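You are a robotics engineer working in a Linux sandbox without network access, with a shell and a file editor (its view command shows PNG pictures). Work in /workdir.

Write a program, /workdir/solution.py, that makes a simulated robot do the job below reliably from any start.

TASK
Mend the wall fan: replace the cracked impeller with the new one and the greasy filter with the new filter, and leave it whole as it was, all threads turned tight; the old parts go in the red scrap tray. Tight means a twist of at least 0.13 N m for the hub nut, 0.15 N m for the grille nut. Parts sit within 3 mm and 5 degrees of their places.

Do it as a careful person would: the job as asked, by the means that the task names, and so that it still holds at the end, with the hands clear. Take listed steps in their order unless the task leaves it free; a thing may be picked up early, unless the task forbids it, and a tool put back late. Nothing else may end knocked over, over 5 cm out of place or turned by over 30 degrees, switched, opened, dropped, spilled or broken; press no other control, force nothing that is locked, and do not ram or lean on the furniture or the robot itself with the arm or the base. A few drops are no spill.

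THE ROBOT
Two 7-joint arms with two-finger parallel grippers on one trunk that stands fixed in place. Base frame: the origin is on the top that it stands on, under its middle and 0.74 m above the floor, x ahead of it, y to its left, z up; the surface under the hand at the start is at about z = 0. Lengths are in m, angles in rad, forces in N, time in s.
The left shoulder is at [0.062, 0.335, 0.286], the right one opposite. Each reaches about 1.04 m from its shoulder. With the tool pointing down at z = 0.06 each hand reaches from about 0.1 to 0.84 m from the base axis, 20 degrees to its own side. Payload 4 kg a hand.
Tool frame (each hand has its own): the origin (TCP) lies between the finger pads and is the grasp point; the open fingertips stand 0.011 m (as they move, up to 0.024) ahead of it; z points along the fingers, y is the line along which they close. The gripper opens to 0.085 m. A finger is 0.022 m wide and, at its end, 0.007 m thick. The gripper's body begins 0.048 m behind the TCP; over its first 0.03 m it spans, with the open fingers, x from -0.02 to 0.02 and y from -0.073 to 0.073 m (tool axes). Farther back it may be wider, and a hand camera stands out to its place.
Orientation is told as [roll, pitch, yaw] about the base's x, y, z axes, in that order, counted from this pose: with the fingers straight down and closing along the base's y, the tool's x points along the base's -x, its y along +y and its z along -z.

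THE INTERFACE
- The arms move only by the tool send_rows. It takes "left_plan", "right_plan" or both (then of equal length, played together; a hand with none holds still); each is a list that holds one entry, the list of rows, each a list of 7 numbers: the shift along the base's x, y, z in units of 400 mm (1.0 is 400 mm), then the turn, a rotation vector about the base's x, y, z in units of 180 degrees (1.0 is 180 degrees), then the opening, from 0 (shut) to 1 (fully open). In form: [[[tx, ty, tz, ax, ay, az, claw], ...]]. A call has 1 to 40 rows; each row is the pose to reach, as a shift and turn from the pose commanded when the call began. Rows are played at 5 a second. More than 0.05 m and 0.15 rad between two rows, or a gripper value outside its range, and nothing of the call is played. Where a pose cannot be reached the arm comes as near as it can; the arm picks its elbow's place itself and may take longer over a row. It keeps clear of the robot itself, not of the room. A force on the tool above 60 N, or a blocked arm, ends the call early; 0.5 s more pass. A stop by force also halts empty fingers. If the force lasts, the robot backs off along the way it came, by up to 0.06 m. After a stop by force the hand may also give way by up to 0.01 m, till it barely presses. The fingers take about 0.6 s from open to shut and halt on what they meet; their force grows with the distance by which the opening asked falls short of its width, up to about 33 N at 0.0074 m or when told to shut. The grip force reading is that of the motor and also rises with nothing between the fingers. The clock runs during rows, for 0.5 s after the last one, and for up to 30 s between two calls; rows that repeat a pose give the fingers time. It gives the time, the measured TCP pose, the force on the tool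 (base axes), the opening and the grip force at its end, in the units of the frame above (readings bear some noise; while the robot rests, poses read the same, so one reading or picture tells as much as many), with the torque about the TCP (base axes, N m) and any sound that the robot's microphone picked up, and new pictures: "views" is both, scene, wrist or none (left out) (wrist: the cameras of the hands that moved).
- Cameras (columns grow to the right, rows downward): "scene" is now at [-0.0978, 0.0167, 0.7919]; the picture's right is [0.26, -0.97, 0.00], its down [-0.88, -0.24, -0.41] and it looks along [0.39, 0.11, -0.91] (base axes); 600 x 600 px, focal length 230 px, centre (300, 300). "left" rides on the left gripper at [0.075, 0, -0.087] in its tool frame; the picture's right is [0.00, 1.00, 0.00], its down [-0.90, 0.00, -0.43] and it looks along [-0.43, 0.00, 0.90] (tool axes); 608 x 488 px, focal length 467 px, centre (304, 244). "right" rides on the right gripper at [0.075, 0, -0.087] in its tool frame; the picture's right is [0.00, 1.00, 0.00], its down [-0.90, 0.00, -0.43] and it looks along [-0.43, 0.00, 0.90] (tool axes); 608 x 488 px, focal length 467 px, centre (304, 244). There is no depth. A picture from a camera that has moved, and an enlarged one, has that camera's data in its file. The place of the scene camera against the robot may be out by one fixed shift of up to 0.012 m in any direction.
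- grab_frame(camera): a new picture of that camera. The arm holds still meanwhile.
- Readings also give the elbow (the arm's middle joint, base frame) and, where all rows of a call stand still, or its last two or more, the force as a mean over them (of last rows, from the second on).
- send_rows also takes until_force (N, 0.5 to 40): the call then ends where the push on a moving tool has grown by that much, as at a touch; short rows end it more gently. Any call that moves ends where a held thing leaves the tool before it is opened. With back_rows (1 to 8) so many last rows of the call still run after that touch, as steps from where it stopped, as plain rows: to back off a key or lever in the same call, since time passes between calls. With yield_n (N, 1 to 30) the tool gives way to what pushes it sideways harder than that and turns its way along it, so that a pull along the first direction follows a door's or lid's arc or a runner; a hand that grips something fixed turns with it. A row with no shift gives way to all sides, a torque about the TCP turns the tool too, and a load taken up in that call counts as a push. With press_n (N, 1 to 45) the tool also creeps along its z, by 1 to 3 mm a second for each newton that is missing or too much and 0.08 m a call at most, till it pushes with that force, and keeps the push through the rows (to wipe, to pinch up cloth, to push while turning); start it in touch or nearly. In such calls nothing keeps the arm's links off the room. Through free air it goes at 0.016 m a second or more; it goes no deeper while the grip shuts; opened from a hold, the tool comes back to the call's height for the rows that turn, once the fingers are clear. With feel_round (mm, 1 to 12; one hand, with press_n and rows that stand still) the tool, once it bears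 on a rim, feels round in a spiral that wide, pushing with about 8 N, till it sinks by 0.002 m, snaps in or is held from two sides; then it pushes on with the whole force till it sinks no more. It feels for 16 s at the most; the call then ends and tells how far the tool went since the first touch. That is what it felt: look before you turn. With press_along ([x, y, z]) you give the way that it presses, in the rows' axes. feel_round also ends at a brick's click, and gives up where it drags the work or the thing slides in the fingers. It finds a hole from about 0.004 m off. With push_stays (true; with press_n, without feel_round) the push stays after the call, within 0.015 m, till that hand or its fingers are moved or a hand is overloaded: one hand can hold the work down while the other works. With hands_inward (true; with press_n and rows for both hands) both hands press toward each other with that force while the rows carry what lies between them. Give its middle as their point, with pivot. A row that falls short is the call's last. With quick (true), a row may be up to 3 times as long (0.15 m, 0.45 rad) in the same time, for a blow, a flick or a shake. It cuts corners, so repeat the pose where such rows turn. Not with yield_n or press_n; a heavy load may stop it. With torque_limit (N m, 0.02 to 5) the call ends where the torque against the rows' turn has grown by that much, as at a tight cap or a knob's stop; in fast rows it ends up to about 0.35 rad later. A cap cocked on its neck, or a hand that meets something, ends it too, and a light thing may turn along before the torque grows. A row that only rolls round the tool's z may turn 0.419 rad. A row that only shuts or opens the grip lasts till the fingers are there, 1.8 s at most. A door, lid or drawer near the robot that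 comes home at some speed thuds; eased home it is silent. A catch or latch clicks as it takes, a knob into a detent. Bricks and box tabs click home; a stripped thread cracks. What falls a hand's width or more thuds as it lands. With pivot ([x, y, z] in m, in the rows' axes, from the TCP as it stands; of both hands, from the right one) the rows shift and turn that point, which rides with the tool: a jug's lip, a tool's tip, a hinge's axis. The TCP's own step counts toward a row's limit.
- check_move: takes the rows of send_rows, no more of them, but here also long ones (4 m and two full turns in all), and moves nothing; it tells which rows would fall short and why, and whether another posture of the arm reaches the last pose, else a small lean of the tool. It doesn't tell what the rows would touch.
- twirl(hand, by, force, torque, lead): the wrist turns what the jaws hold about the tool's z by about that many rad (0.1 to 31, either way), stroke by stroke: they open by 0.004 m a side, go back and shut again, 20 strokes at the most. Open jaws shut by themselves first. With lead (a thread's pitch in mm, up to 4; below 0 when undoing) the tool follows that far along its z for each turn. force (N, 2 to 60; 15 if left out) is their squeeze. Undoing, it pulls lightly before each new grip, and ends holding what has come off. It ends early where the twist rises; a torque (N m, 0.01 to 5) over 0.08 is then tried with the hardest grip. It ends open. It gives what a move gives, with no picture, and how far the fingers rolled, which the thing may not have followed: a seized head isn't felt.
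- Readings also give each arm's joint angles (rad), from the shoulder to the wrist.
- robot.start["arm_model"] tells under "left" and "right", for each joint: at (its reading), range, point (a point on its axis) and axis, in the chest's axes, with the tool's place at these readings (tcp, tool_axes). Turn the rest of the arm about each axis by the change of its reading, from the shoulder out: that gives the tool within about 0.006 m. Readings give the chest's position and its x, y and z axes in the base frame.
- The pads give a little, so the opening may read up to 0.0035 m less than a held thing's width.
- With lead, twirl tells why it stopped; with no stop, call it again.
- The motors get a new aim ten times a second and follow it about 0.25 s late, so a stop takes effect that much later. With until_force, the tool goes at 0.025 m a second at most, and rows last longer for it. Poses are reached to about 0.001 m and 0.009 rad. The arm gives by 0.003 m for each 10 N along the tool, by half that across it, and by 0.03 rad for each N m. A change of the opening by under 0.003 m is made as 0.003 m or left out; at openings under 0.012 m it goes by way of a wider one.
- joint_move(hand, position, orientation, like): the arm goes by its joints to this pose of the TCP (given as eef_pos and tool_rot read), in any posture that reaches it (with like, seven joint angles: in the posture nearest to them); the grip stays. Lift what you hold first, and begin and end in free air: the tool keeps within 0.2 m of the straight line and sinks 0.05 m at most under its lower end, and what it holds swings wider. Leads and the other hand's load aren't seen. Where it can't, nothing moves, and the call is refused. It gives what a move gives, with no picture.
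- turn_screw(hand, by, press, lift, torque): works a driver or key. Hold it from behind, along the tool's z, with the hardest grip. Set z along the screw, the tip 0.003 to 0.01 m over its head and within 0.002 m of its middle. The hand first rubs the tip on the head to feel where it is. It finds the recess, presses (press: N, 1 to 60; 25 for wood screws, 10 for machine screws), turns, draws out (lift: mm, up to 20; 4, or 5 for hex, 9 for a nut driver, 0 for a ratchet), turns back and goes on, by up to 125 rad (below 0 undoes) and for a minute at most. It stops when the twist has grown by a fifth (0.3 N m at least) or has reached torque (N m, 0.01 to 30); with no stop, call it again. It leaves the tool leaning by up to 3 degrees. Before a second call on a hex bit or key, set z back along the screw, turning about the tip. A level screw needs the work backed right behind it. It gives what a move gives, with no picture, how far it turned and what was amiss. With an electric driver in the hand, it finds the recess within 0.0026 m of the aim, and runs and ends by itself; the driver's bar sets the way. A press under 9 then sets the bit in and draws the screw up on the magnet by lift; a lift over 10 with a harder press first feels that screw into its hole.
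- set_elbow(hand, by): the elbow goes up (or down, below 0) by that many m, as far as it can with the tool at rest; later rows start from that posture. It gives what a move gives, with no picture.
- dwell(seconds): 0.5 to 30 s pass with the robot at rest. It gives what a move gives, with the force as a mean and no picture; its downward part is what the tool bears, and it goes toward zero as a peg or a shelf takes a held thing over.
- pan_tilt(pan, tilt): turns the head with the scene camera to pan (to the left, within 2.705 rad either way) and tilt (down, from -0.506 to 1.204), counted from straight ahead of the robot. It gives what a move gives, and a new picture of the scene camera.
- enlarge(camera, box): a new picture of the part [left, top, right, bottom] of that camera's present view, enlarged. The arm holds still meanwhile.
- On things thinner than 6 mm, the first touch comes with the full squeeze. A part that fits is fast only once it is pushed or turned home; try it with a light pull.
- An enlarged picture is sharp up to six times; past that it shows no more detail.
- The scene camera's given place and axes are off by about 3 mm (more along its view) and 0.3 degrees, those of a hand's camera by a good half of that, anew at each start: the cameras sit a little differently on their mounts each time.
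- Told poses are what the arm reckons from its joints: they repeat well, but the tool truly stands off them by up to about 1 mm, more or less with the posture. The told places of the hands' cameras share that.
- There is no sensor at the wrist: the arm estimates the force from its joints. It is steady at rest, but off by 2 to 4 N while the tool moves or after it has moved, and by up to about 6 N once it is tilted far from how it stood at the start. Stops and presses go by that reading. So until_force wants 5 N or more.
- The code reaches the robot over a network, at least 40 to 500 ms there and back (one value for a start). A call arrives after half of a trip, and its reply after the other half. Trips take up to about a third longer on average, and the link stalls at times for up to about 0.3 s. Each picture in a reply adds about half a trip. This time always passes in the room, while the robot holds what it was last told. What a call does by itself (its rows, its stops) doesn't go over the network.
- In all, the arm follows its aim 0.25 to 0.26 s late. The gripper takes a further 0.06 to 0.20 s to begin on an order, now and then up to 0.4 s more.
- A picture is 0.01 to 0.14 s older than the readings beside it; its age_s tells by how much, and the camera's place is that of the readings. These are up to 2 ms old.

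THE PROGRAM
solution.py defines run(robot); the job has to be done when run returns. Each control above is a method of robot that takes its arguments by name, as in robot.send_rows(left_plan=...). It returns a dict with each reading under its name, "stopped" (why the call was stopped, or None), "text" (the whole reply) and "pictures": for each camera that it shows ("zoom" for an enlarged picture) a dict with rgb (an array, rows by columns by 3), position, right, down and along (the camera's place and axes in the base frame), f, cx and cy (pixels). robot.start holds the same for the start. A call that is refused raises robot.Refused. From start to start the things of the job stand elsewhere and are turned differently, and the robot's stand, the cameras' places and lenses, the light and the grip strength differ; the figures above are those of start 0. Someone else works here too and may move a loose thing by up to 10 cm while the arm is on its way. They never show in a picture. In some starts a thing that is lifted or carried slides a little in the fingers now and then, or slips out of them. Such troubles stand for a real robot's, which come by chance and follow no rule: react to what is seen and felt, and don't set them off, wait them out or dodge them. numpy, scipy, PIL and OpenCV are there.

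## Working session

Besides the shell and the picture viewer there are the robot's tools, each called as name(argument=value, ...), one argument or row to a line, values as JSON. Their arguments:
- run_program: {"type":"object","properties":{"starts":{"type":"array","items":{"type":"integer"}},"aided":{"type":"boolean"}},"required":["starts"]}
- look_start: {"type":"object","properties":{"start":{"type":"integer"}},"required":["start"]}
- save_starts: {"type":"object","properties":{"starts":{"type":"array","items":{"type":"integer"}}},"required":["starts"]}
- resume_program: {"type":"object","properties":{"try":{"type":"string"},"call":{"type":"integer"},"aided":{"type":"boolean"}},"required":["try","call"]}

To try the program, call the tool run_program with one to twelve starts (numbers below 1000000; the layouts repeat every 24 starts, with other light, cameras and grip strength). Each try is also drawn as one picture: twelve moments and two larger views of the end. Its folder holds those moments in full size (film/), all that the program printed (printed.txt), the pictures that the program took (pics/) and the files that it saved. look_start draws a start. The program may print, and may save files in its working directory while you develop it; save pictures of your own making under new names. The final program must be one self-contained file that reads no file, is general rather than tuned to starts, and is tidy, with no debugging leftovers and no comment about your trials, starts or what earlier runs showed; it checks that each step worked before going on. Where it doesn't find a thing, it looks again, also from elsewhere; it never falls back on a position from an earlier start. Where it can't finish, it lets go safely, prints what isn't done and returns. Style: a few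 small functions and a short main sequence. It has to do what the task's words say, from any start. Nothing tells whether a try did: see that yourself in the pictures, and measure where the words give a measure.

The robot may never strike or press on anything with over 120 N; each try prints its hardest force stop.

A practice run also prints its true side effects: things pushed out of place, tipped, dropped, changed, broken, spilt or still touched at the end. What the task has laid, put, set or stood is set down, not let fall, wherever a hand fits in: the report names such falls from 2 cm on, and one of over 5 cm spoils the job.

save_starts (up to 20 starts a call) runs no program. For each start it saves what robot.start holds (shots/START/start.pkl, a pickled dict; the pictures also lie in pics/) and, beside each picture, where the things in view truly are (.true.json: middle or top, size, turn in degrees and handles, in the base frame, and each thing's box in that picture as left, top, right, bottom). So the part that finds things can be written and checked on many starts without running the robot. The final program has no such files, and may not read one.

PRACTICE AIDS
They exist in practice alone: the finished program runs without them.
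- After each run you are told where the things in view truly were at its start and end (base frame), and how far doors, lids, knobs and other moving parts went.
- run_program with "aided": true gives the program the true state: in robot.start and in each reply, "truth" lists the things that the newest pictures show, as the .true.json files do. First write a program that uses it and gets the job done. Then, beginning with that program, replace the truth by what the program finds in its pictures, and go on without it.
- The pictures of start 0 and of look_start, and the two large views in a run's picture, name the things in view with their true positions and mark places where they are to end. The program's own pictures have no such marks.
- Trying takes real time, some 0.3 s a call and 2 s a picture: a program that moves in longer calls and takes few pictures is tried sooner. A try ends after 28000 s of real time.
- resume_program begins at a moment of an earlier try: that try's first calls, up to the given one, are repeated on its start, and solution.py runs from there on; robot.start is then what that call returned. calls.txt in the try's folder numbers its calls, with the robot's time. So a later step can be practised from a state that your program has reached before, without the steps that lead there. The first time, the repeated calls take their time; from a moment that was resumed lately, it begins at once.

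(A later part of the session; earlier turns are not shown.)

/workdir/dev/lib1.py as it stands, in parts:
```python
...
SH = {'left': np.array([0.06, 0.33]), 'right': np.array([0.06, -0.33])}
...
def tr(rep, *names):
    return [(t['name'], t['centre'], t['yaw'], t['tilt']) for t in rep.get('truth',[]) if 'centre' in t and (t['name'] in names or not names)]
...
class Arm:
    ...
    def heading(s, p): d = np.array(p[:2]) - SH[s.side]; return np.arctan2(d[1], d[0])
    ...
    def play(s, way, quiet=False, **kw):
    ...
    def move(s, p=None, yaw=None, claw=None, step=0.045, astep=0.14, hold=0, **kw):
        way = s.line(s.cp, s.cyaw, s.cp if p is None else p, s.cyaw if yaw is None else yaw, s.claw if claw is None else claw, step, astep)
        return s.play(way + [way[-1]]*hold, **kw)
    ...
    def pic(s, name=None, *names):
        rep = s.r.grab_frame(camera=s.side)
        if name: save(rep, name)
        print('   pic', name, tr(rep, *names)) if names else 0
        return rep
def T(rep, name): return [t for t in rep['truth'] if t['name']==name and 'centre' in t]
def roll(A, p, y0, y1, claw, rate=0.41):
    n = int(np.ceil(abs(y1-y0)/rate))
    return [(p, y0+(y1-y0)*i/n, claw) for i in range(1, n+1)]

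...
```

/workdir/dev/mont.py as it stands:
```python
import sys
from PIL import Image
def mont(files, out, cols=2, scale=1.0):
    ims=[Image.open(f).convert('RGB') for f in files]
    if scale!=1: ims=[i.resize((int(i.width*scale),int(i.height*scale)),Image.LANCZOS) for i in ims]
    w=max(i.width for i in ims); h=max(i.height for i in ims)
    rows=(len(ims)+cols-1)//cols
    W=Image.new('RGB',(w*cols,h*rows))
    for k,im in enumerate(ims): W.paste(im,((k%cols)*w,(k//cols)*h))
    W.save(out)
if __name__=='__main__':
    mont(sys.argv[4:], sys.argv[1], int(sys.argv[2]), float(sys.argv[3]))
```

```bash
cd /workdir; R=$(ls -d runs/* | tail -1); grep -E "^clock|pic|stopped|^r .*e \[[^]]*[2-9]\.[0-9]" $R/printed.txt | head -18 | sed -e 's/| wrist_force.*elbow: [^|]*//' | cut -c1-300;  python3 dev/mont.py /tmp/a.png 4 0.62 $(ls $R/pics/*.png | tail -n 17 | head -12)
```

```text
clock: 671.3 | eef_pos: [0.3137, 0.2811, 0.0796] | tool_rot: [0.007, 0.003, 2.981] | fingers rolled: 2.007 | strokes: 2
   pic None [('fan housing', [0.315, 0.282, 0.055], -82.0, 0), ('hub nut', [0.315, 0.282, 0.061], 175.0, 0)]
   pic None [('fan housing', [0.315, 0.282, 0.055], -82.0, 0), ('new filter', [0.213, -0.129, 0.011], -143.0, 0)]
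   pic None [('fan housing', [0.315, 0.282, 0.055], -82.0, 0), ('new filter', [0.315, 0.282, 0.148], 98.0, 0)]
r 696.5 [0.316  0.2827 0.1113] -1.43 e [ 1.   0.7 21.3] f [0.1 0.7 1.9] tz 0.19 w 0.012 stopped in row 4 (right hand): the force on the tool changed by as much as was asked; the commanded pose now lies on the row's lin
   pic None [('fan housing', [0.315, 0.282, 0.055], -82.0, 0), ('new filter', [0.316, 0.284, 0.083], 98.0, 0)]
   pic None [('fan housing', [0.315, 0.282, 0.055], -82.0, 0), ('fan grille', [0.5, 0.664, 0.018], -135.0, 0)]
   pic None [('fan housing', [0.315, 0.282, 0.055], -82.0, 0), ('fan grille', [0.314, 0.282, 0.134], -82.0, 0)]
l 725.5 [0.3146 0.2811 0.125 ] -1.44 e [-0.4 -0.9 15. ] f [ 0.8 -0.1  0.9] tz 0.0 w 0.018 stopped in row 11 (left hand): the force on the tool changed by as much as was asked; the commanded pose now lies on the row's lin
   pic None [('fan housing', [0.315, 0.282, 0.055], -82.0, 0), ('fan grille', [0.314, 0.282, 0.097], -82.0, 0)]
   pic ga [('fan housing', [0.315, 0.282, 0.055], -82.0, 0), ('fan grille', [0.314, 0.282, 0.097], -82.0, 0)]
l 741.6 [0.3055 0.3563 0.1322] -0.79 e [ 0.8  1.  12.2] f [ 0.7 -0.8  0.2] tz -0.02 w 0.0268 stopped in row 7 (left hand): the force on the tool changed by as much as was asked; the commanded pose now lies on the row's line
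   pic None [('fan housing', [0.315, 0.282, 0.055], -82.0, 0), ('grille nut', [0.305, 0.356, 0.113], -76.0, 0), ('grille nut', [0.385, 0.534, 0.008], 79.0, 0)]
   pic None [('fan housing', [0.314, 0.282, 0.055], -82.0, 0), ('grille nut', [0.304, 0.356, 0.108], -85.0, 0), ('grille nut', [0.385, 0.534, 0.008], 79.0, 0)]
clock: 843.0 | eef_pos: [0.3041, 0.356, 0.1262] | tool_rot: [-0.002, -0.003, -2.979] | fingers rolled: 6.074 | strokes: 4 | stopped: the twist at the wrist rose to the torque asked for
   pic None [('fan housing', [0.314, 0.282, 0.055], -82.0, 0), ('grille nut', [0.304, 0.356, 0.107], -88.0, 0), ('grille nut', [0.385, 0.534, 0.008], 79.0, 0)]
clock: 876.3 | eef_pos: [0.3053, 0.3583, 0.1281] | tool_rot: [0.004, -0.005, 1.59] | fingers rolled: 4.765 | strokes: 4 | stopped: the twist at the wrist rose to the torque asked for
   pic None [('fan housing', [0.314, 0.283, 0.055], -83.0, 0), ('grille nut', [0.305, 0.356, 0.107], -95.0, 0), ('grille nut', [0.385, 0.534, 0.008], 79.0, 0)]
```

View /tmp/a.png

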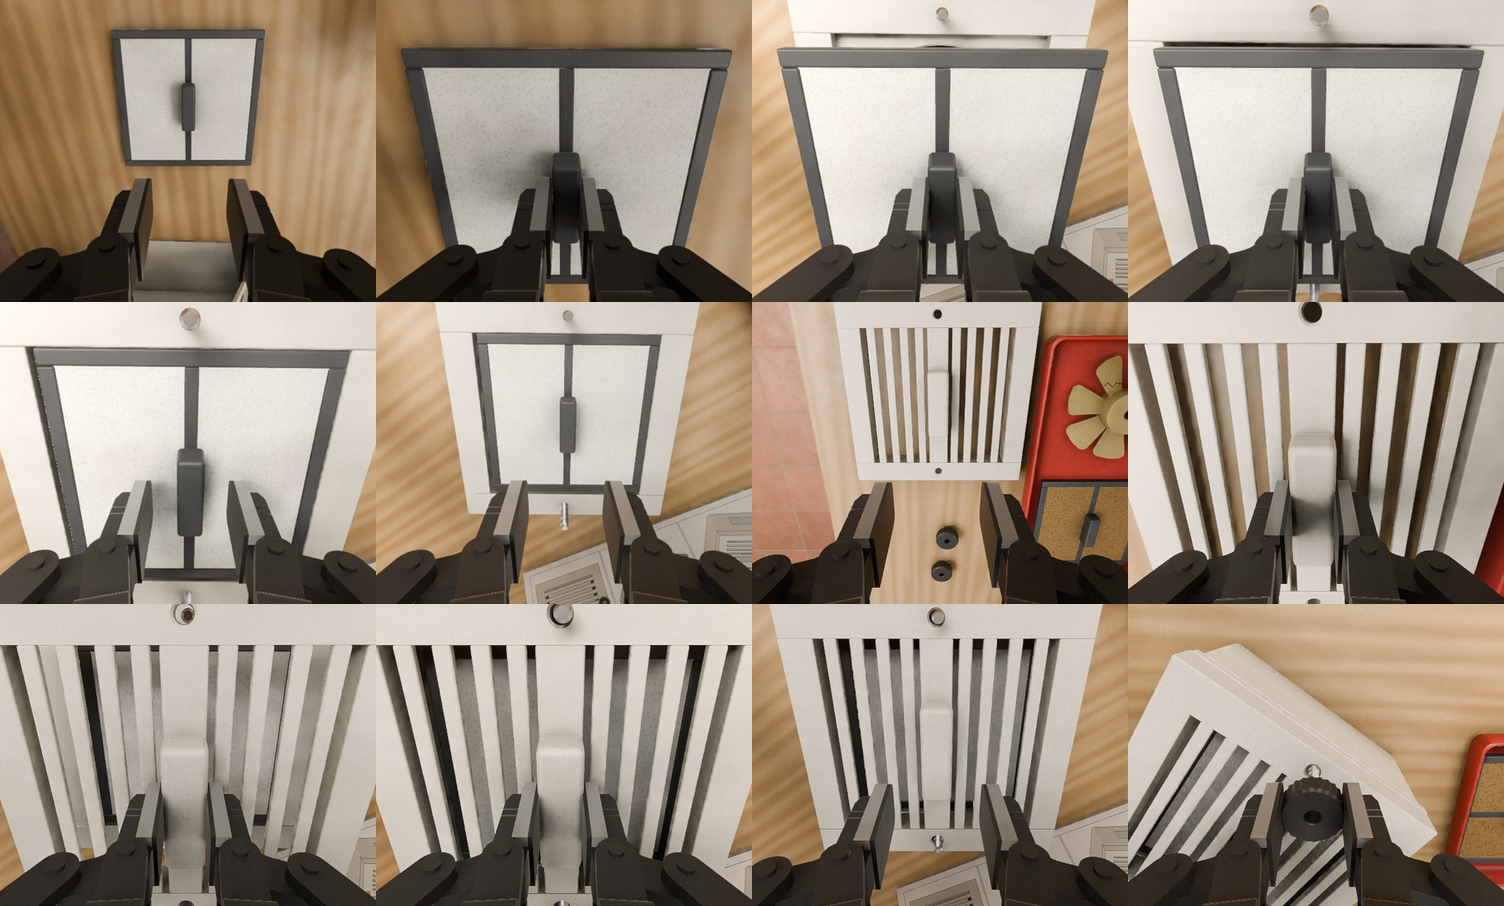

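```bash
cd /workdir; cat > dev/camcheck.py <<'EOF'
import pickle,numpy as np,cv2
from scipy.spatial.transform import Rotation as Rot
R0=np.diag([-1.,1,-1])
crops=[]
for s in range(12):
    d=pickle.load(open(f'shots/{s}/start.pkl','rb'))
    o=[]
    for k in('left','right'):
        p=d['pictures'][k]; R=Rot.from_euler('xyz',d[k+'_tool_rot']).as_matrix()@R0
        o.append(str(np.round(R.T@(p['position']-d[k+'_eef_pos'])*1000,1))+str(np.round(R.T@p['along'],4))+str(np.round(R.T@p['right'],4)))
        if s<8: crops.append(np.hstack([p['rgb'][295:385,90:165],p['rgb'][295:385,450:525]]))
    print(s,*o)
W=np.vstack([np.hstack(crops[i:i+4]) for i in range(0,16,4)])
cv2.imwrite('/tmp/a.png',cv2.resize(W[...,::-1],None,fx=2.5,fy=2.5,interpolation=cv2.INTER_CUBIC))
EOF
python3 dev/camcheck.py
```

```text
0 [ 74.7   0.4 -87.7][-0.4302 -0.0014  0.9028][0.001 1.    0.002] [ 75.4   0.4 -87.3][-4.299e-01 -6.000e-04  9.029e-01][0.0013 1.     0.0013]
1 [ 75.1   0.8 -87.4][-0.4321  0.001   0.9018][ 0.      1.     -0.0012] [ 75.9   0.4 -87.1][-4.311e-01  5.000e-04  9.023e-01][0.0011 1.     0.    ]
2 [ 75.4  -0.3 -87.6][-0.4309 -0.001   0.9024][0.0013 1.     0.0018] [ 75.4  -0.8 -87.4][-0.4305 -0.0016  0.9025][-6.0e-04  1.0e+00  1.5e-03]
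3 [ 75.1   1.  -87.8][-0.4293  0.0016  0.9032][-1.0e-04  1.0e+00 -1.9e-03] [ 76.1   0.4 -87.4][-0.4298  0.0018  0.9029][ 9.0e-04  1.0e+00 -1.6e-03]
4 [ 74.9   0.1 -87.5][-4.287e-01 -3.000e-04  9.034e-01][5.e-04 1.e+00 6.e-04] [ 75.3   0.8 -87.4][-0.4299  0.      0.9029][6.e-04 1.e+00 3.e-04]
5 [ 74.7   0.7 -87.8][-0.4296  0.001   0.9031][-5.0e-04  1.0e+00 -1.3e-03] [ 75.8   0.5 -87. ][-4.306e-01  2.000e-04  9.025e-01][-5.e-04  1.e+00 -4.e-04]
6 [ 74.3   0.3 -87.4][-4.308e-01 -9.000e-04  9.024e-01][0.0012 1.     0.0015] [ 75.2   0.9 -87.4][-4.309e-01  8.000e-04  9.024e-01][2.4e-03 1.0e+00 3.0e-04]
7 [ 75.8  -0.7 -87.6][-4.323e-01  9.000e-04  9.017e-01][ 6.e-04  1.e+00 -7.e-04] [ 74.7  -0.7 -87.6][-4.317e-01  8.000e-04  9.021e-01][ 9.e-04  1.e+00 -5.e-04]
8 [ 75.1  -0.2 -87.5][-4.304e-01  3.000e-04  9.027e-01][ 0.e+00  1.e+00 -3.e-04] [ 74.4  -0.4 -87.3][-4.301e-01 -2.000e-04  9.028e-01][-1.3e-03  1.0e+00 -4.0e-04]
9 [ 74.5   0.6 -87.5][-0.429   0.0019  0.9033][ 2.0e-04  1.0e+00 -2.1e-03] [ 74.7   1.4 -87.3][-0.4288  0.0034  0.9034][ 0.0016  1.     -0.003 ]
10 [ 75.5   0.1 -87.8][-4.304e-01  6.000e-04  9.027e-01][ 1.3e-03  1.0e+00 -1.0e-04] [ 75.5  -0.7 -87.4][-4.293e-01  2.000e-04  9.032e-01][2.3e-03 1.0e+00 9.0e-04]
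11 [ 74.4  -0.2 -87.3][-0.4308  0.0016  0.9024][-2.0e-04  1.0e+00 -1.9e-03] [ 74.8   0.8 -87.2][-4.299e-01  6.000e-04  9.029e-01][ 2.e-04  1.e+00 -6.e-04]
```

View /tmp/a.png

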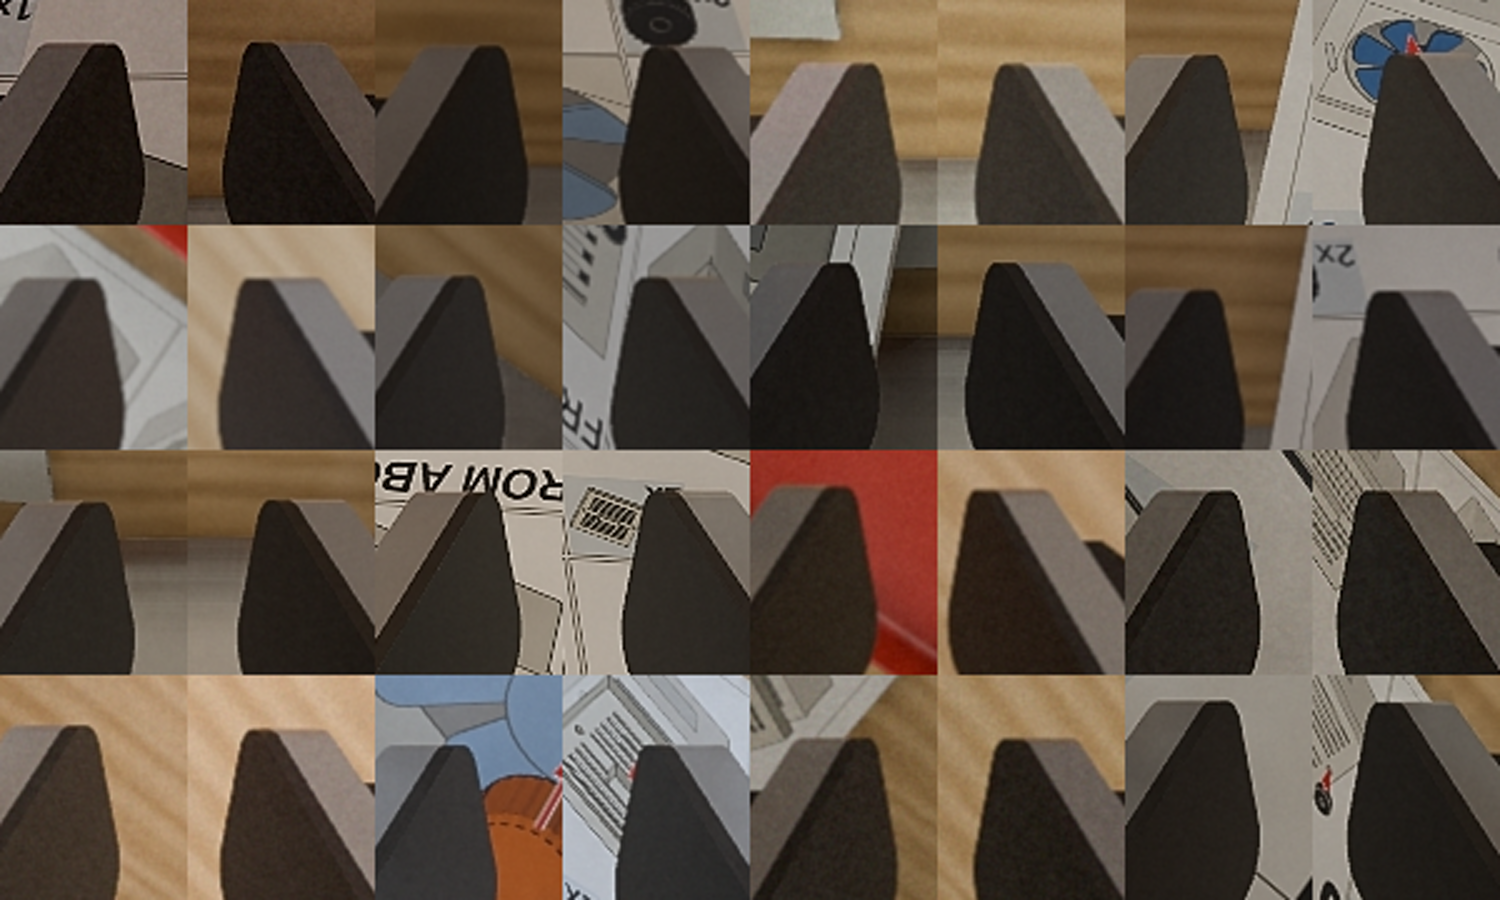

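```bash
cd /workdir; cat > dev/e14.py <<'EOF'
def polar(A, r, h, z): return np.array([*(SH[A.side] + r*np.array([np.cos(h), np.sin(h)])), z])
def arc(A, p, rel=None, yaw=None, claw=None):
    r0, h0 = np.linalg.norm(A.cp[:2]-SH[A.side]), A.heading(A.cp); r1, h1 = np.linalg.norm(np.array(p[:2])-SH[A.side]), A.heading(p)
    if yaw is None: yaw = h1 + (rel if rel is not None else A.cyaw-h0)
    n = int(np.ceil(max((abs(r1-r0)+max(r0,r1)*abs(h1-h0)+abs(p[2]-A.cp[2]))/0.045, abs(yaw-A.cyaw)/0.14, 1)))
    return A.play([(polar(A, r0+(r1-r0)*t, h0+(h1-h0)*t, A.cp[2]+(p[2]-A.cp[2])*t), A.cyaw+(yaw-A.cyaw)*t, A.claw if claw is None else claw) for t in np.arange(1,n+1)/n])
LOG=[]
def shot(A, tag, rep=None):
    rep = rep or A.pic()
    LOG.append(dict(tag=tag, side=A.side, p=A.p.copy(), R=A.R.copy(), q=A.q.copy(), width=A.width, pics=rep['pictures'], truth=rep['truth'])); return rep
def run(robot):
    L, R = Arm(robot,'left'), Arm(robot,'right')
    t0 = {t['name']: t for t in robot.start['truth'] if 'centre' in t}
    hr = np.radians(45 if t0['red scrap tray']['yaw'] < -110 else -30)
    def idle(A):
        A.move([*A.cp[:2], max(A.cp[2], 0.33)])
        arc(A, polar(A, 0.3, hr, 0.48) if A is R else polar(A, 0.33, np.radians(115), 0.35), rel=-np.pi); print('   q', A.q, A.rep[A.side+'_elbow'])
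    idle(R); idle(L)
    rep = shot(L, 'scene', robot.grab_frame(camera='scene'))
    shot(L, 'zoom', robot.enlarge(camera='scene', box=[130,130,470,470]))
    for name, z in (('new impeller', 0.038), ('new filter', 0.032), ('fan grille', 0.125)):
        t = t0[name]; c = np.array(t['centre'][:2])
        d = {A: np.linalg.norm(c-SH[A.side]) for A in (L, R)}
        A = R if 0.25 < d[R] < 0.68 and c[0] > 0.05 and d[L] > 0.14 else L
        print('==', name, A.side, d[L], d[R])
        yaw = np.radians(t['yaw']); h = A.heading(c); yaw += np.pi*np.round((h-np.pi/2-0.3-yaw)/np.pi)
        if name == 'new impeller': yaw = h-0.6
        arc(A, polar(A, min(max(d[A],0.3),0.55), A.heading(A.cp), 0.33)); arc(A, [*c, 0.33], yaw=yaw, claw=0.65); A.move([*c, z+0.1])
        rep = shot(A, name); t = T(rep, name)[0]
        if np.linalg.norm(np.array(t['centre'][:2])-c) > 0.003: print('MOVED', c, t)
        if name == 'fan grille':
            for dy in (-1.5, -3.0) if d[L] > 0.2 else (0.5, -0.5):
                A.play(roll(A, A.cp, A.cyaw, yaw+dy, A.claw)); shot(A, name)
            A.move([*c, z+0.05]); shot(A, name)
            break
        c = np.array(t['centre'][:2]); A.move([*c, z+0.1]); A.move([*c, z]); A.move(claw=0.0); rep=shot(A, 'held')
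        if T(rep,name) and np.linalg.norm(np.array(T(rep,name)[0]['centre'][:2])-c) > 0.003: print('MOVED2', c, T(rep,name))
        for p in ([*c, z+0.04], [*c, 0.17], [*polar(A, d[A]+0.03, h+0.1, 0.17)], [*c, 0.17], [*c, z+0.012]):
            A.move(p)
            if A.rep['stopped']: break
        rep = shot(A, 'held'); t = T(rep, name); print('   in hand', [(np.round(np.array(u['centre'])-A.p, 3), u['yaw'], u['tilt']) for u in t], tr(rep, name))
        A.move([*A.cp[:2], z-0.005], step=0.004, until_force=6); A.move(claw=0.65); idle(A)
    pickle.dump(LOG, open('log.pkl','wb'))
EOF
cat dev/lib1.py dev/e14.py > solution.py
```

```text
(no output)
```

run_program(
  starts=[0,1,2,3,5,6,8,13,15,17,20,22],
  aided=true,
)

```text
start 0: the program ran to its end; ended at 88 s after 52 calls; force stops 0; side effects: none; picture: runs/017_start0/film.png
truly, at the start (base frame, m): fan housing middle [0.141, 0.17, 0.055], turned -90.0 degrees; new impeller middle [0.252, -0.064, 0.012], turned -11.0 degrees; new filter middle [0.376, -0.226, 0.011], turned 70.0 degrees; fan grille middle [0.141, 0.17, 0.097], turned -90.0 degrees; grille nut middle [0.141, 0.244, 0.107], turned -90.0 degrees; grille nut middle [0.14, 0.096, 0.107], turned -90.0 degrees; greasy filter middle [0.141, 0.17, 0.083], turned -90.0 degrees; red scrap tray top [0.26, 0.44, 0.004], turned -90.0 degrees; red scrap tray middle [0.26, 0.44, 0.013], turned -90.0 degrees; leaflet middle [0.545, 0.185, 0.133], turned -89.0 degrees
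truly, at the end (base frame, m): fan housing middle [0.141, 0.17, 0.055], turned -90.0 degrees; new impeller middle [0.253, -0.065, 0.012], turned -12.0 degrees; new filter middle [0.355, -0.158, 0.011], turned 70.0 degrees; fan grille middle [0.141, 0.17, 0.097], turned -90.0 degrees; grille nut middle [0.141, 0.244, 0.107], turned -90.0 degrees; grille nut middle [0.14, 0.096, 0.107], turned -90.0 degrees; greasy filter middle [0.141, 0.17, 0.083], turned -90.0 degrees; red scrap tray top [0.26, 0.44, 0.004], turned -90.0 degrees; red scrap tray middle [0.26, 0.44, 0.013], turned -90.0 degrees; leaflet middle [0.545, 0.185, 0.133], turned -89.0 degrees
08
r 47.1 [ 0.3478 -0.496   0.3303] -3.67 e [-0.3  0.3  0.3] f [ 0.6  0.  -1.6] tz 0.06 w 0.0557 
r 50.5 [ 0.3756 -0.2255  0.3295] -1.91 e [-0.4  0.5 -0.5] f [ 0.7 -2.2 -1.4] tz -0.08 w 0.0557 
r 52.2 [ 0.3755 -0.2262  0.1318] -1.92 e [-0.5 -0.2 -0.2] f [ 1.1  0.3 -1.1] tz 0.33 w 0.0557 
r 53.5 [ 0.3754 -0.2264  0.1324] -1.92 e [-0.6 -0.4  0.4] f [ 0.8  1.  -1.6] tz 0.13 w 0.0557 
r 54.8 [ 0.3757 -0.2256  0.0314] -1.92 e [-0.3  0.4 -0.6] f [-0.3  0.1 -0.6] tz 0.16 w 0.0557 
r 56.3 [ 0.3755 -0.2257  0.032 ] -1.92 e [-0.5  0.3  0. ] f [-0.1  0.5  0.7] tz -0.01 w 0.0 
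MOVED2 [ 0.376 -0.226] [{'name': 'new filter', 'centre': [0.355, -0.158, 0.011], 'size': [0.124, 0.124, 0.021], 'yaw': 70.0, 'tilt': 0, 'foot_top_z': [0.0, 0.021]}]
r 57.6 [ 0.3757 -0.226   0.0724] -1.92 e [-0.3  0.   0.4] f [ 0.4  0.2 -2.3] tz -0.13 w 0.0 
r 59.1 [ 0.3751 -0.2256  0.1703] -1.92 e [-0.9  0.4  0.3] f [ 0.7  0.2 -1.5] tz -0.12 w 0.0 
r 60.2 [ 0.3909 -0.1824  0.1699] -1.92 e [-0.6  0.4 -0.1] f [ 0.4 -0.5 -2. ] tz 0.02 w 0.0 
r 61.3 [ 0.3754 -0.2254  0.1698] -1.92 e [-0.6  0.6 -0.2] f [ 1.4  1.9 -1.4] tz 0.13 w 0.0 
r 62.6 [ 0.3759 -0.2256  0.044 ] -1.92 e [-0.1  0.4 -0. ] f [ 0.5  1.6 -1.2] tz 0.07 w 0.0 
   in hand [(array([-0.021,  0.068, -0.033]), 70.0, 0)] [('new filter', [0.355, -0.158, 0.011], 70.0, 0)]
r 65.0 [ 0.3761 -0.2258  0.031 ] -1.92 e [0.1 0.2 4. ] f [ 2.1 -0.4 -0.3] tz 0.12 w 0.0 stopped in row 5 (right hand): the force on the tool changed by as much as was asked; the commanded pose now lies on the row's lin
r 66.3 [ 0.3759 -0.2259  0.031 ] -1.92 e [-0.2 -0.1  0. ] f [ 0.   0.5 -0.8] tz 0.02 w 0.0559 
r 68.4 [ 0.3751 -0.2257  0.3304] -1.92 e [-1.   0.1  0.4] f [ 1.4  0.3 -1.9] tz 0.21 w 0.0559 
r 71.7 [ 0.3191 -0.4803  0.4801] -3.67 e [-0.7 -0.3  0.1] f [ 1.1  2.2 -1.7] tz 0.13 w 0.0559 
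   q [-0.108 -0.021  0.414  1.321  0.007  1.841 -0.003] [0.053, -0.335, 0.707]
== fan grille right 0.1793348822733603 0.5065185090398968
r 74.8 [ 0.4981 -0.5825  0.3309] -3.67 e [-0.6  0.8  0.9] f [ 1.5  0.9 -0.9] tz 0.26 w 0.0559 
r 80.7 [0.1416 0.1695 0.3288] -1.57 e [ 0.6 -0.5 -1.2] f [ 0.1  0.1 -1.8] tz 0.14 w 0.0559 
r 82.8 [0.1406 0.1699 0.2251] -1.57 e [-0.4 -0.1  0.1] f [ 0.4  2.4 -0.7] tz 0.21 w 0.0559 
r 84.4 [0.1406 0.1703 0.2261] -1.07 e [-0.4  0.3  1.1] f [ 0.2  0.5 -2. ] tz 0.15 w 0.0559 
r 86.3 [0.1408 0.1699 0.2256] -2.07 e [-0.2 -0.1  0.6] f [-0.8  1.7 -1.1] tz 0.2 w 0.0559 
r 87.8 [0.1401 0.1702 0.1752] -2.07 e [-0.9  0.2  0.2] f [-0.4 -0.2 -2.4] tz 0.33 w 0.0559

start 1: the program ran to its end; ended at 103 s after 54 calls; force stops 0; side effects: none; picture: runs/017_start1/film.png
truly, at the start (base frame, m): fan housing middle [0.109, 0.158, 0.055], turned -93.0 degrees; new impeller middle [0.278, -0.009, 0.012], turned 96.0 degrees; new filter middle [0.218, -0.251, 0.011], turned -133.0 degrees; fan grille middle [0.109, 0.158, 0.097], turned -93.0 degrees; grille nut middle [0.113, 0.232, 0.107], turned -93.0 degrees; grille nut middle [0.106, 0.084, 0.107], turned -93.0 degrees; greasy filter middle [0.109, 0.158, 0.083], turned -93.0 degrees; red scrap tray top [0.26, 0.44, 0.004], turned -90.0 degrees; leaflet middle [0.503, 0.169, 0.133], turned -92.0 degrees; red scrap tray middle [0.26, 0.44, 0.013], turned -90.0 degrees
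truly, at the end (base frame, m): fan housing middle [0.109, 0.158, 0.055], turned -93.0 degrees; new impeller middle [0.277, -0.008, 0.012], turned 97.0 degrees; new filter middle [0.218, -0.251, 0.011], turned -133.0 degrees; fan grille middle [0.109, 0.158, 0.097], turned -93.0 degrees; grille nut middle [0.113, 0.232, 0.107], turned -93.0 degrees; grille nut middle [0.106, 0.084, 0.107], turned -93.0 degrees; greasy filter middle [0.109, 0.158, 0.083], turned -93.0 degrees; red scrap tray top [0.26, 0.44, 0.004], turned -90.0 degrees; red scrap tray middle [0.26, 0.44, 0.013], turned -90.0 degrees; leaflet middle [0.503, 0.169, 0.133], turned -92.0 degrees
-1.14 e [1.  0.5 0.5] f [ 0.3  0.4 -1. ] tz -0.11 w 0.0852 
l 54.1 [ 0.4425 -0.1247  0.3297] -2.17 e [ 0.1  1.5 -0.3] f [ 0.4  1.2 -0.7] tz 0.0 w 0.0552 
l 56.0 [ 0.2185 -0.2499  0.3306] -2.32 e [0.5 1.1 0.6] f [1.1 0.6 0. ] tz -0.12 w 0.0552 
l 58.3 [ 0.218  -0.2505  0.1317] -2.32 e [ 0.   0.5 -0.3] f [-0.1  1.1  1.1] tz -0.15 w 0.0552 
l 59.2 [ 0.2182 -0.2505  0.1318] -2.32 e [ 0.2  0.5 -0.2] f [-0.1  1.1  1.1] tz -0.14 w 0.0552 
l 60.4 [ 0.218  -0.2509  0.0321] -2.32 e [0.  0.1 0.1] f [0.6 0.4 1.6] tz -0.09 w 0.0552 
l 61.8 [ 0.2179 -0.2506  0.032 ] -2.32 e [-0.1  0.4  0. ] f [0.5 0.6 1. ] tz -0.08 w 0.012 
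l 62.8 [ 0.2179 -0.2499  0.0715] -2.32 e [-0.1  1.1 -0.5] f [ 1.3  0.6 -0.1] tz -0.16 w 0.012 
l 64.7 [ 0.2183 -0.2505  0.1684] -2.32 e [ 0.3  0.5 -1.6] f [-0.9 -0.8  0.5] tz -0.25 w 0.012 
l 65.7 [ 0.2857 -0.2595  0.1683] -2.33 e [-0.2  0.8 -1.7] f [-0.4  0.3 -1.5] tz -0.06 w 0.012 
l 66.7 [ 0.2187 -0.25    0.1693] -2.32 e [ 0.7  1.  -0.7] f [ 0.7 -0.1 -0.6] tz -0.07 w 0.012 
l 68.7 [ 0.2182 -0.25    0.0436] -2.32 e [ 0.2  1.  -0.4] f [ 0.   0.6 -0.9] tz 0.0 w 0.012 
   in hand [(array([-0.   ,  0.   , -0.021]), -133.0, 0)] [('new filter', [0.218, -0.25, 0.023], -133.0, 0)]
l 70.8 [ 0.2188 -0.2513  0.0319] -2.32 e [ 0.8 -0.3  4.9] f [-1.1  1.6 -1.6] tz -0.07 w 0.012 stopped in row 5 (left hand): the force on the tool changed by as much as was asked; the commanded pose now lies on the row's line
l 72.0 [ 0.2176 -0.2504  0.0316] -2.32 e [-1.2  0.9 -0.3] f [ 0.3  0.5 -0.4] tz -0.05 w 0.0552 
l 74.7 [ 0.2183 -0.2506  0.3291] -2.32 e [-0.5  0.7 -0.9] f [-0.9  1.4  0.8] tz -0.02 w 0.0552 
l 84.1 [0.1669 0.7052 0.3448] -1.39 e [ 0.3  1.3 -0.9] f [-0.5 -0.4 -0.2] tz -0.1 w 0.0552 
l 86.8 [-0.0798  0.6299  0.3495] -1.14 e [-0.3  0.8 -0.5] f [ 1.3  1.2 -0.9] tz -0.04 w 0.0552 
   q [-0.874  0.045  1.208  1.703 -0.044  1.417  0.084] [0.069, 0.3548, 0.7061]
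== fan grille right 0.1788435070110179 0.49045387142931185
r 89.2 [ 0.4842 -0.5758  0.3293] -3.66 e [-0.5 -0.6 -0.7] f [-0.1 -1.  -0.1] tz -0.12 w 0.0555 
r 95.0 [0.1094 0.1578 0.3298] -1.62 e [ 0.4 -0.2 -0.2] f [ 0.  -1.7  0.6] tz -0.02 w 0.0555 
r 96.9 [0.1094 0.1582 0.225 ] -1.62 e [0.4 0.2 0. ] f [-0.2 -0.4  0.3] tz -0.06 w 0.0555 
r 98.2 [0.1084 0.1579 0.2256] -1.12 e [-0.6 -0.1  0.6] f [-1.8 -0.8 -0.9] tz 0.05 w 0.0555 
r 100.4 [0.1093 0.1586 0.2241] -2.12 e [ 0.3  0.6 -0.9] f [-0.3 -0.7  0.4] tz 0.2 w 0.0555 
r 102.3 [0.1087 0.1578 0.1756] -2.12 e [-0.3 -0.2  0.6] f [ 0.1 -0.4  0. ] tz 0.12 w 0.0555

start 2: the program ran to its end; ended at 83 s after 52 calls; force stops 0; side effects: none; picture: runs/017_start2/film.png
truly, at the start (base frame, m): fan housing middle [0.287, 0.478, 0.055], turned -126.0 degrees; new impeller middle [0.374, 0.281, 0.012], turned -76.0 degrees; new filter middle [0.248, 0.046, 0.011], turned -160.0 degrees; fan grille middle [0.287, 0.478, 0.097], turned -126.0 degrees; grille nut middle [0.331, 0.538, 0.107], turned -126.0 degrees; grille nut middle [0.244, 0.418, 0.107], turned -126.0 degrees; greasy filter middle [0.287, 0.478, 0.083], turned -126.0 degrees; red scrap tray top [0.566, 0.481, 0.004], turned -135.0 degrees; leaflet middle [0.6, 0.217, 0.133], turned -135.0 degrees; red scrap tray middle [0.566, 0.481, 0.013], turned -135.0 degrees
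truly, at the end (base frame, m): fan housing middle [0.287, 0.478, 0.055], turned -126.0 degrees; new impeller middle [0.374, 0.28, 0.012], turned -76.0 degrees; new filter middle [0.248, 0.046, 0.011], turned -160.0 degrees; fan grille middle [0.287, 0.478, 0.097], turned -126.0 degrees; grille nut middle [0.331, 0.538, 0.107], turned -126.0 degrees; grille nut middle [0.244, 0.418, 0.107], turned -126.0 degrees; greasy filter middle [0.287, 0.478, 0.083], turned -126.0 degrees; red scrap tray top [0.566, 0.481, 0.004], turned -135.0 degrees; red scrap tray middle [0.566, 0.481, 0.013], turned -135.0 degrees; leaflet middle [0.6, 0.217, 0.133], turned -135.0 degrees
.4  1.9 -0.1] f [-0.3 -0.8  0.6] tz -0.07 w 0.0551 
   q [-1.117  0.04   0.942  1.696 -0.033  1.421  0.054] [0.0619, 0.353, 0.706]
== new filter right 0.34058772731852804 0.42038077976996047
r 43.6 [ 0.357  -0.0323  0.3296] -2.35 e [-0.3  0.4 -0.4] f [-1.5 -0.6 -1. ] tz -0.1 w 0.0853 
r 48.3 [0.248  0.0454 0.3295] 0.36 e [-0.  -0.6 -0.5] f [-1.  -0.5 -1.9] tz -0.14 w 0.0551 
r 50.0 [0.2478 0.0456 0.1312] 0.35 e [-0.2 -0.4 -0.8] f [-1.5  0.8 -0.2] tz 0.06 w 0.0551 
r 51.1 [0.2479 0.0456 0.132 ] 0.35 e [-0.1 -0.4  0. ] f [-1.5  1.1 -0.6] tz 0.03 w 0.0551 
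r 52.4 [0.2479 0.0458 0.0318] 0.35 e [-0.1 -0.2 -0.2] f [-1.5  0.8 -0.3] tz 0.02 w 0.0551 
r 53.9 [0.2477 0.0455 0.0315] 0.35 e [-0.3 -0.5 -0.5] f [-1.1  0.  -0.3] tz 0.07 w 0.0119 
r 55.2 [0.2482 0.0454 0.0722] 0.36 e [ 0.2 -0.6  0.2] f [ 0.1 -0.1 -2.3] tz -0.05 w 0.0119 
r 56.6 [0.2478 0.0458 0.1704] 0.35 e [-0.2 -0.2  0.4] f [ 0.3 -1.6 -2. ] tz 0.02 w 0.0119 
r 57.7 [0.2196 0.091  0.1694] 0.35 e [-0.6  0.1 -0.6] f [-0.7 -0.8 -1.6] tz -0.05 w 0.0119 
r 58.8 [0.2472 0.0457 0.1702] 0.35 e [-0.8 -0.3  0.2] f [-0.6 -0.1 -2.3] tz -0.16 w 0.0119 
r 60.1 [0.2483 0.0463 0.0433] 0.36 e [ 0.3  0.3 -0.7] f [ 0.1 -1.2 -1.8] tz -0.03 w 0.0119 
   in hand [(array([-0.   , -0.   , -0.021]), -160.0, 0)] [('new filter', [0.248, 0.046, 0.022], -160.0, 0)]
r 62.2 [0.2476 0.0459 0.0317] 0.35 e [-0.4 -0.1  4.7] f [ 0.5  0.3 -0.9] tz -0.06 w 0.0119 stopped in row 5 (right hand): the force on the tool changed by as much as was asked; the commanded pose now lies on the row's lin
r 63.6 [0.2475 0.0459 0.0318] 0.36 e [-0.1  0.   0.1] f [ 0.8  0.5 -1.5] tz -0.05 w 0.056 
r 65.7 [0.2473 0.0455 0.3304] 0.36 e [-0.3 -0.4  0.4] f [-1.3 -0.2 -1.7] tz -0.11 w 0.056 
r 70.5 [ 0.2718 -0.1186  0.48  ] -2.36 e [-0.3 -0.7  0. ] f [-1.8 -0.3 -1.3] tz -0.12 w 0.056 
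   q [ 0.745 -0.009 -0.037  1.312  0.002  1.838  0.   ] [0.0608, -0.3371, 0.7069]
== fan grille left 0.27098523945041725 0.8392812401096548
l 72.3 [-0.0673  0.6035  0.3302] -1.13 e [-0.5  1.6  0.2] f [-0.3 -0.6  0.5] tz -0.05 w 0.0551 
l 75.3 [0.2867 0.4793 0.3292] -2.2 e [-0.3  1.3 -0.8] f [-0.2  0.2  0.4] tz -0.03 w 0.0551 
l 76.6 [0.2864 0.4793 0.2247] -2.2 e [-0.6  1.3 -0.3] f [-0.6 -0.7  0.2] tz 0.06 w 0.0551 
l 79.1 [0.2865 0.4795 0.2249] -3.7 e [-0.5  1.5 -0.1] f [ 0.  -0.9  0.3] tz -0.2 w 0.0551 
l 81.6 [0.2865 0.4793 0.2249] -5.2 e [-0.5  1.3 -0.1] f [-0.8 -1.2 -0.5] tz -0.05 w 0.0551 
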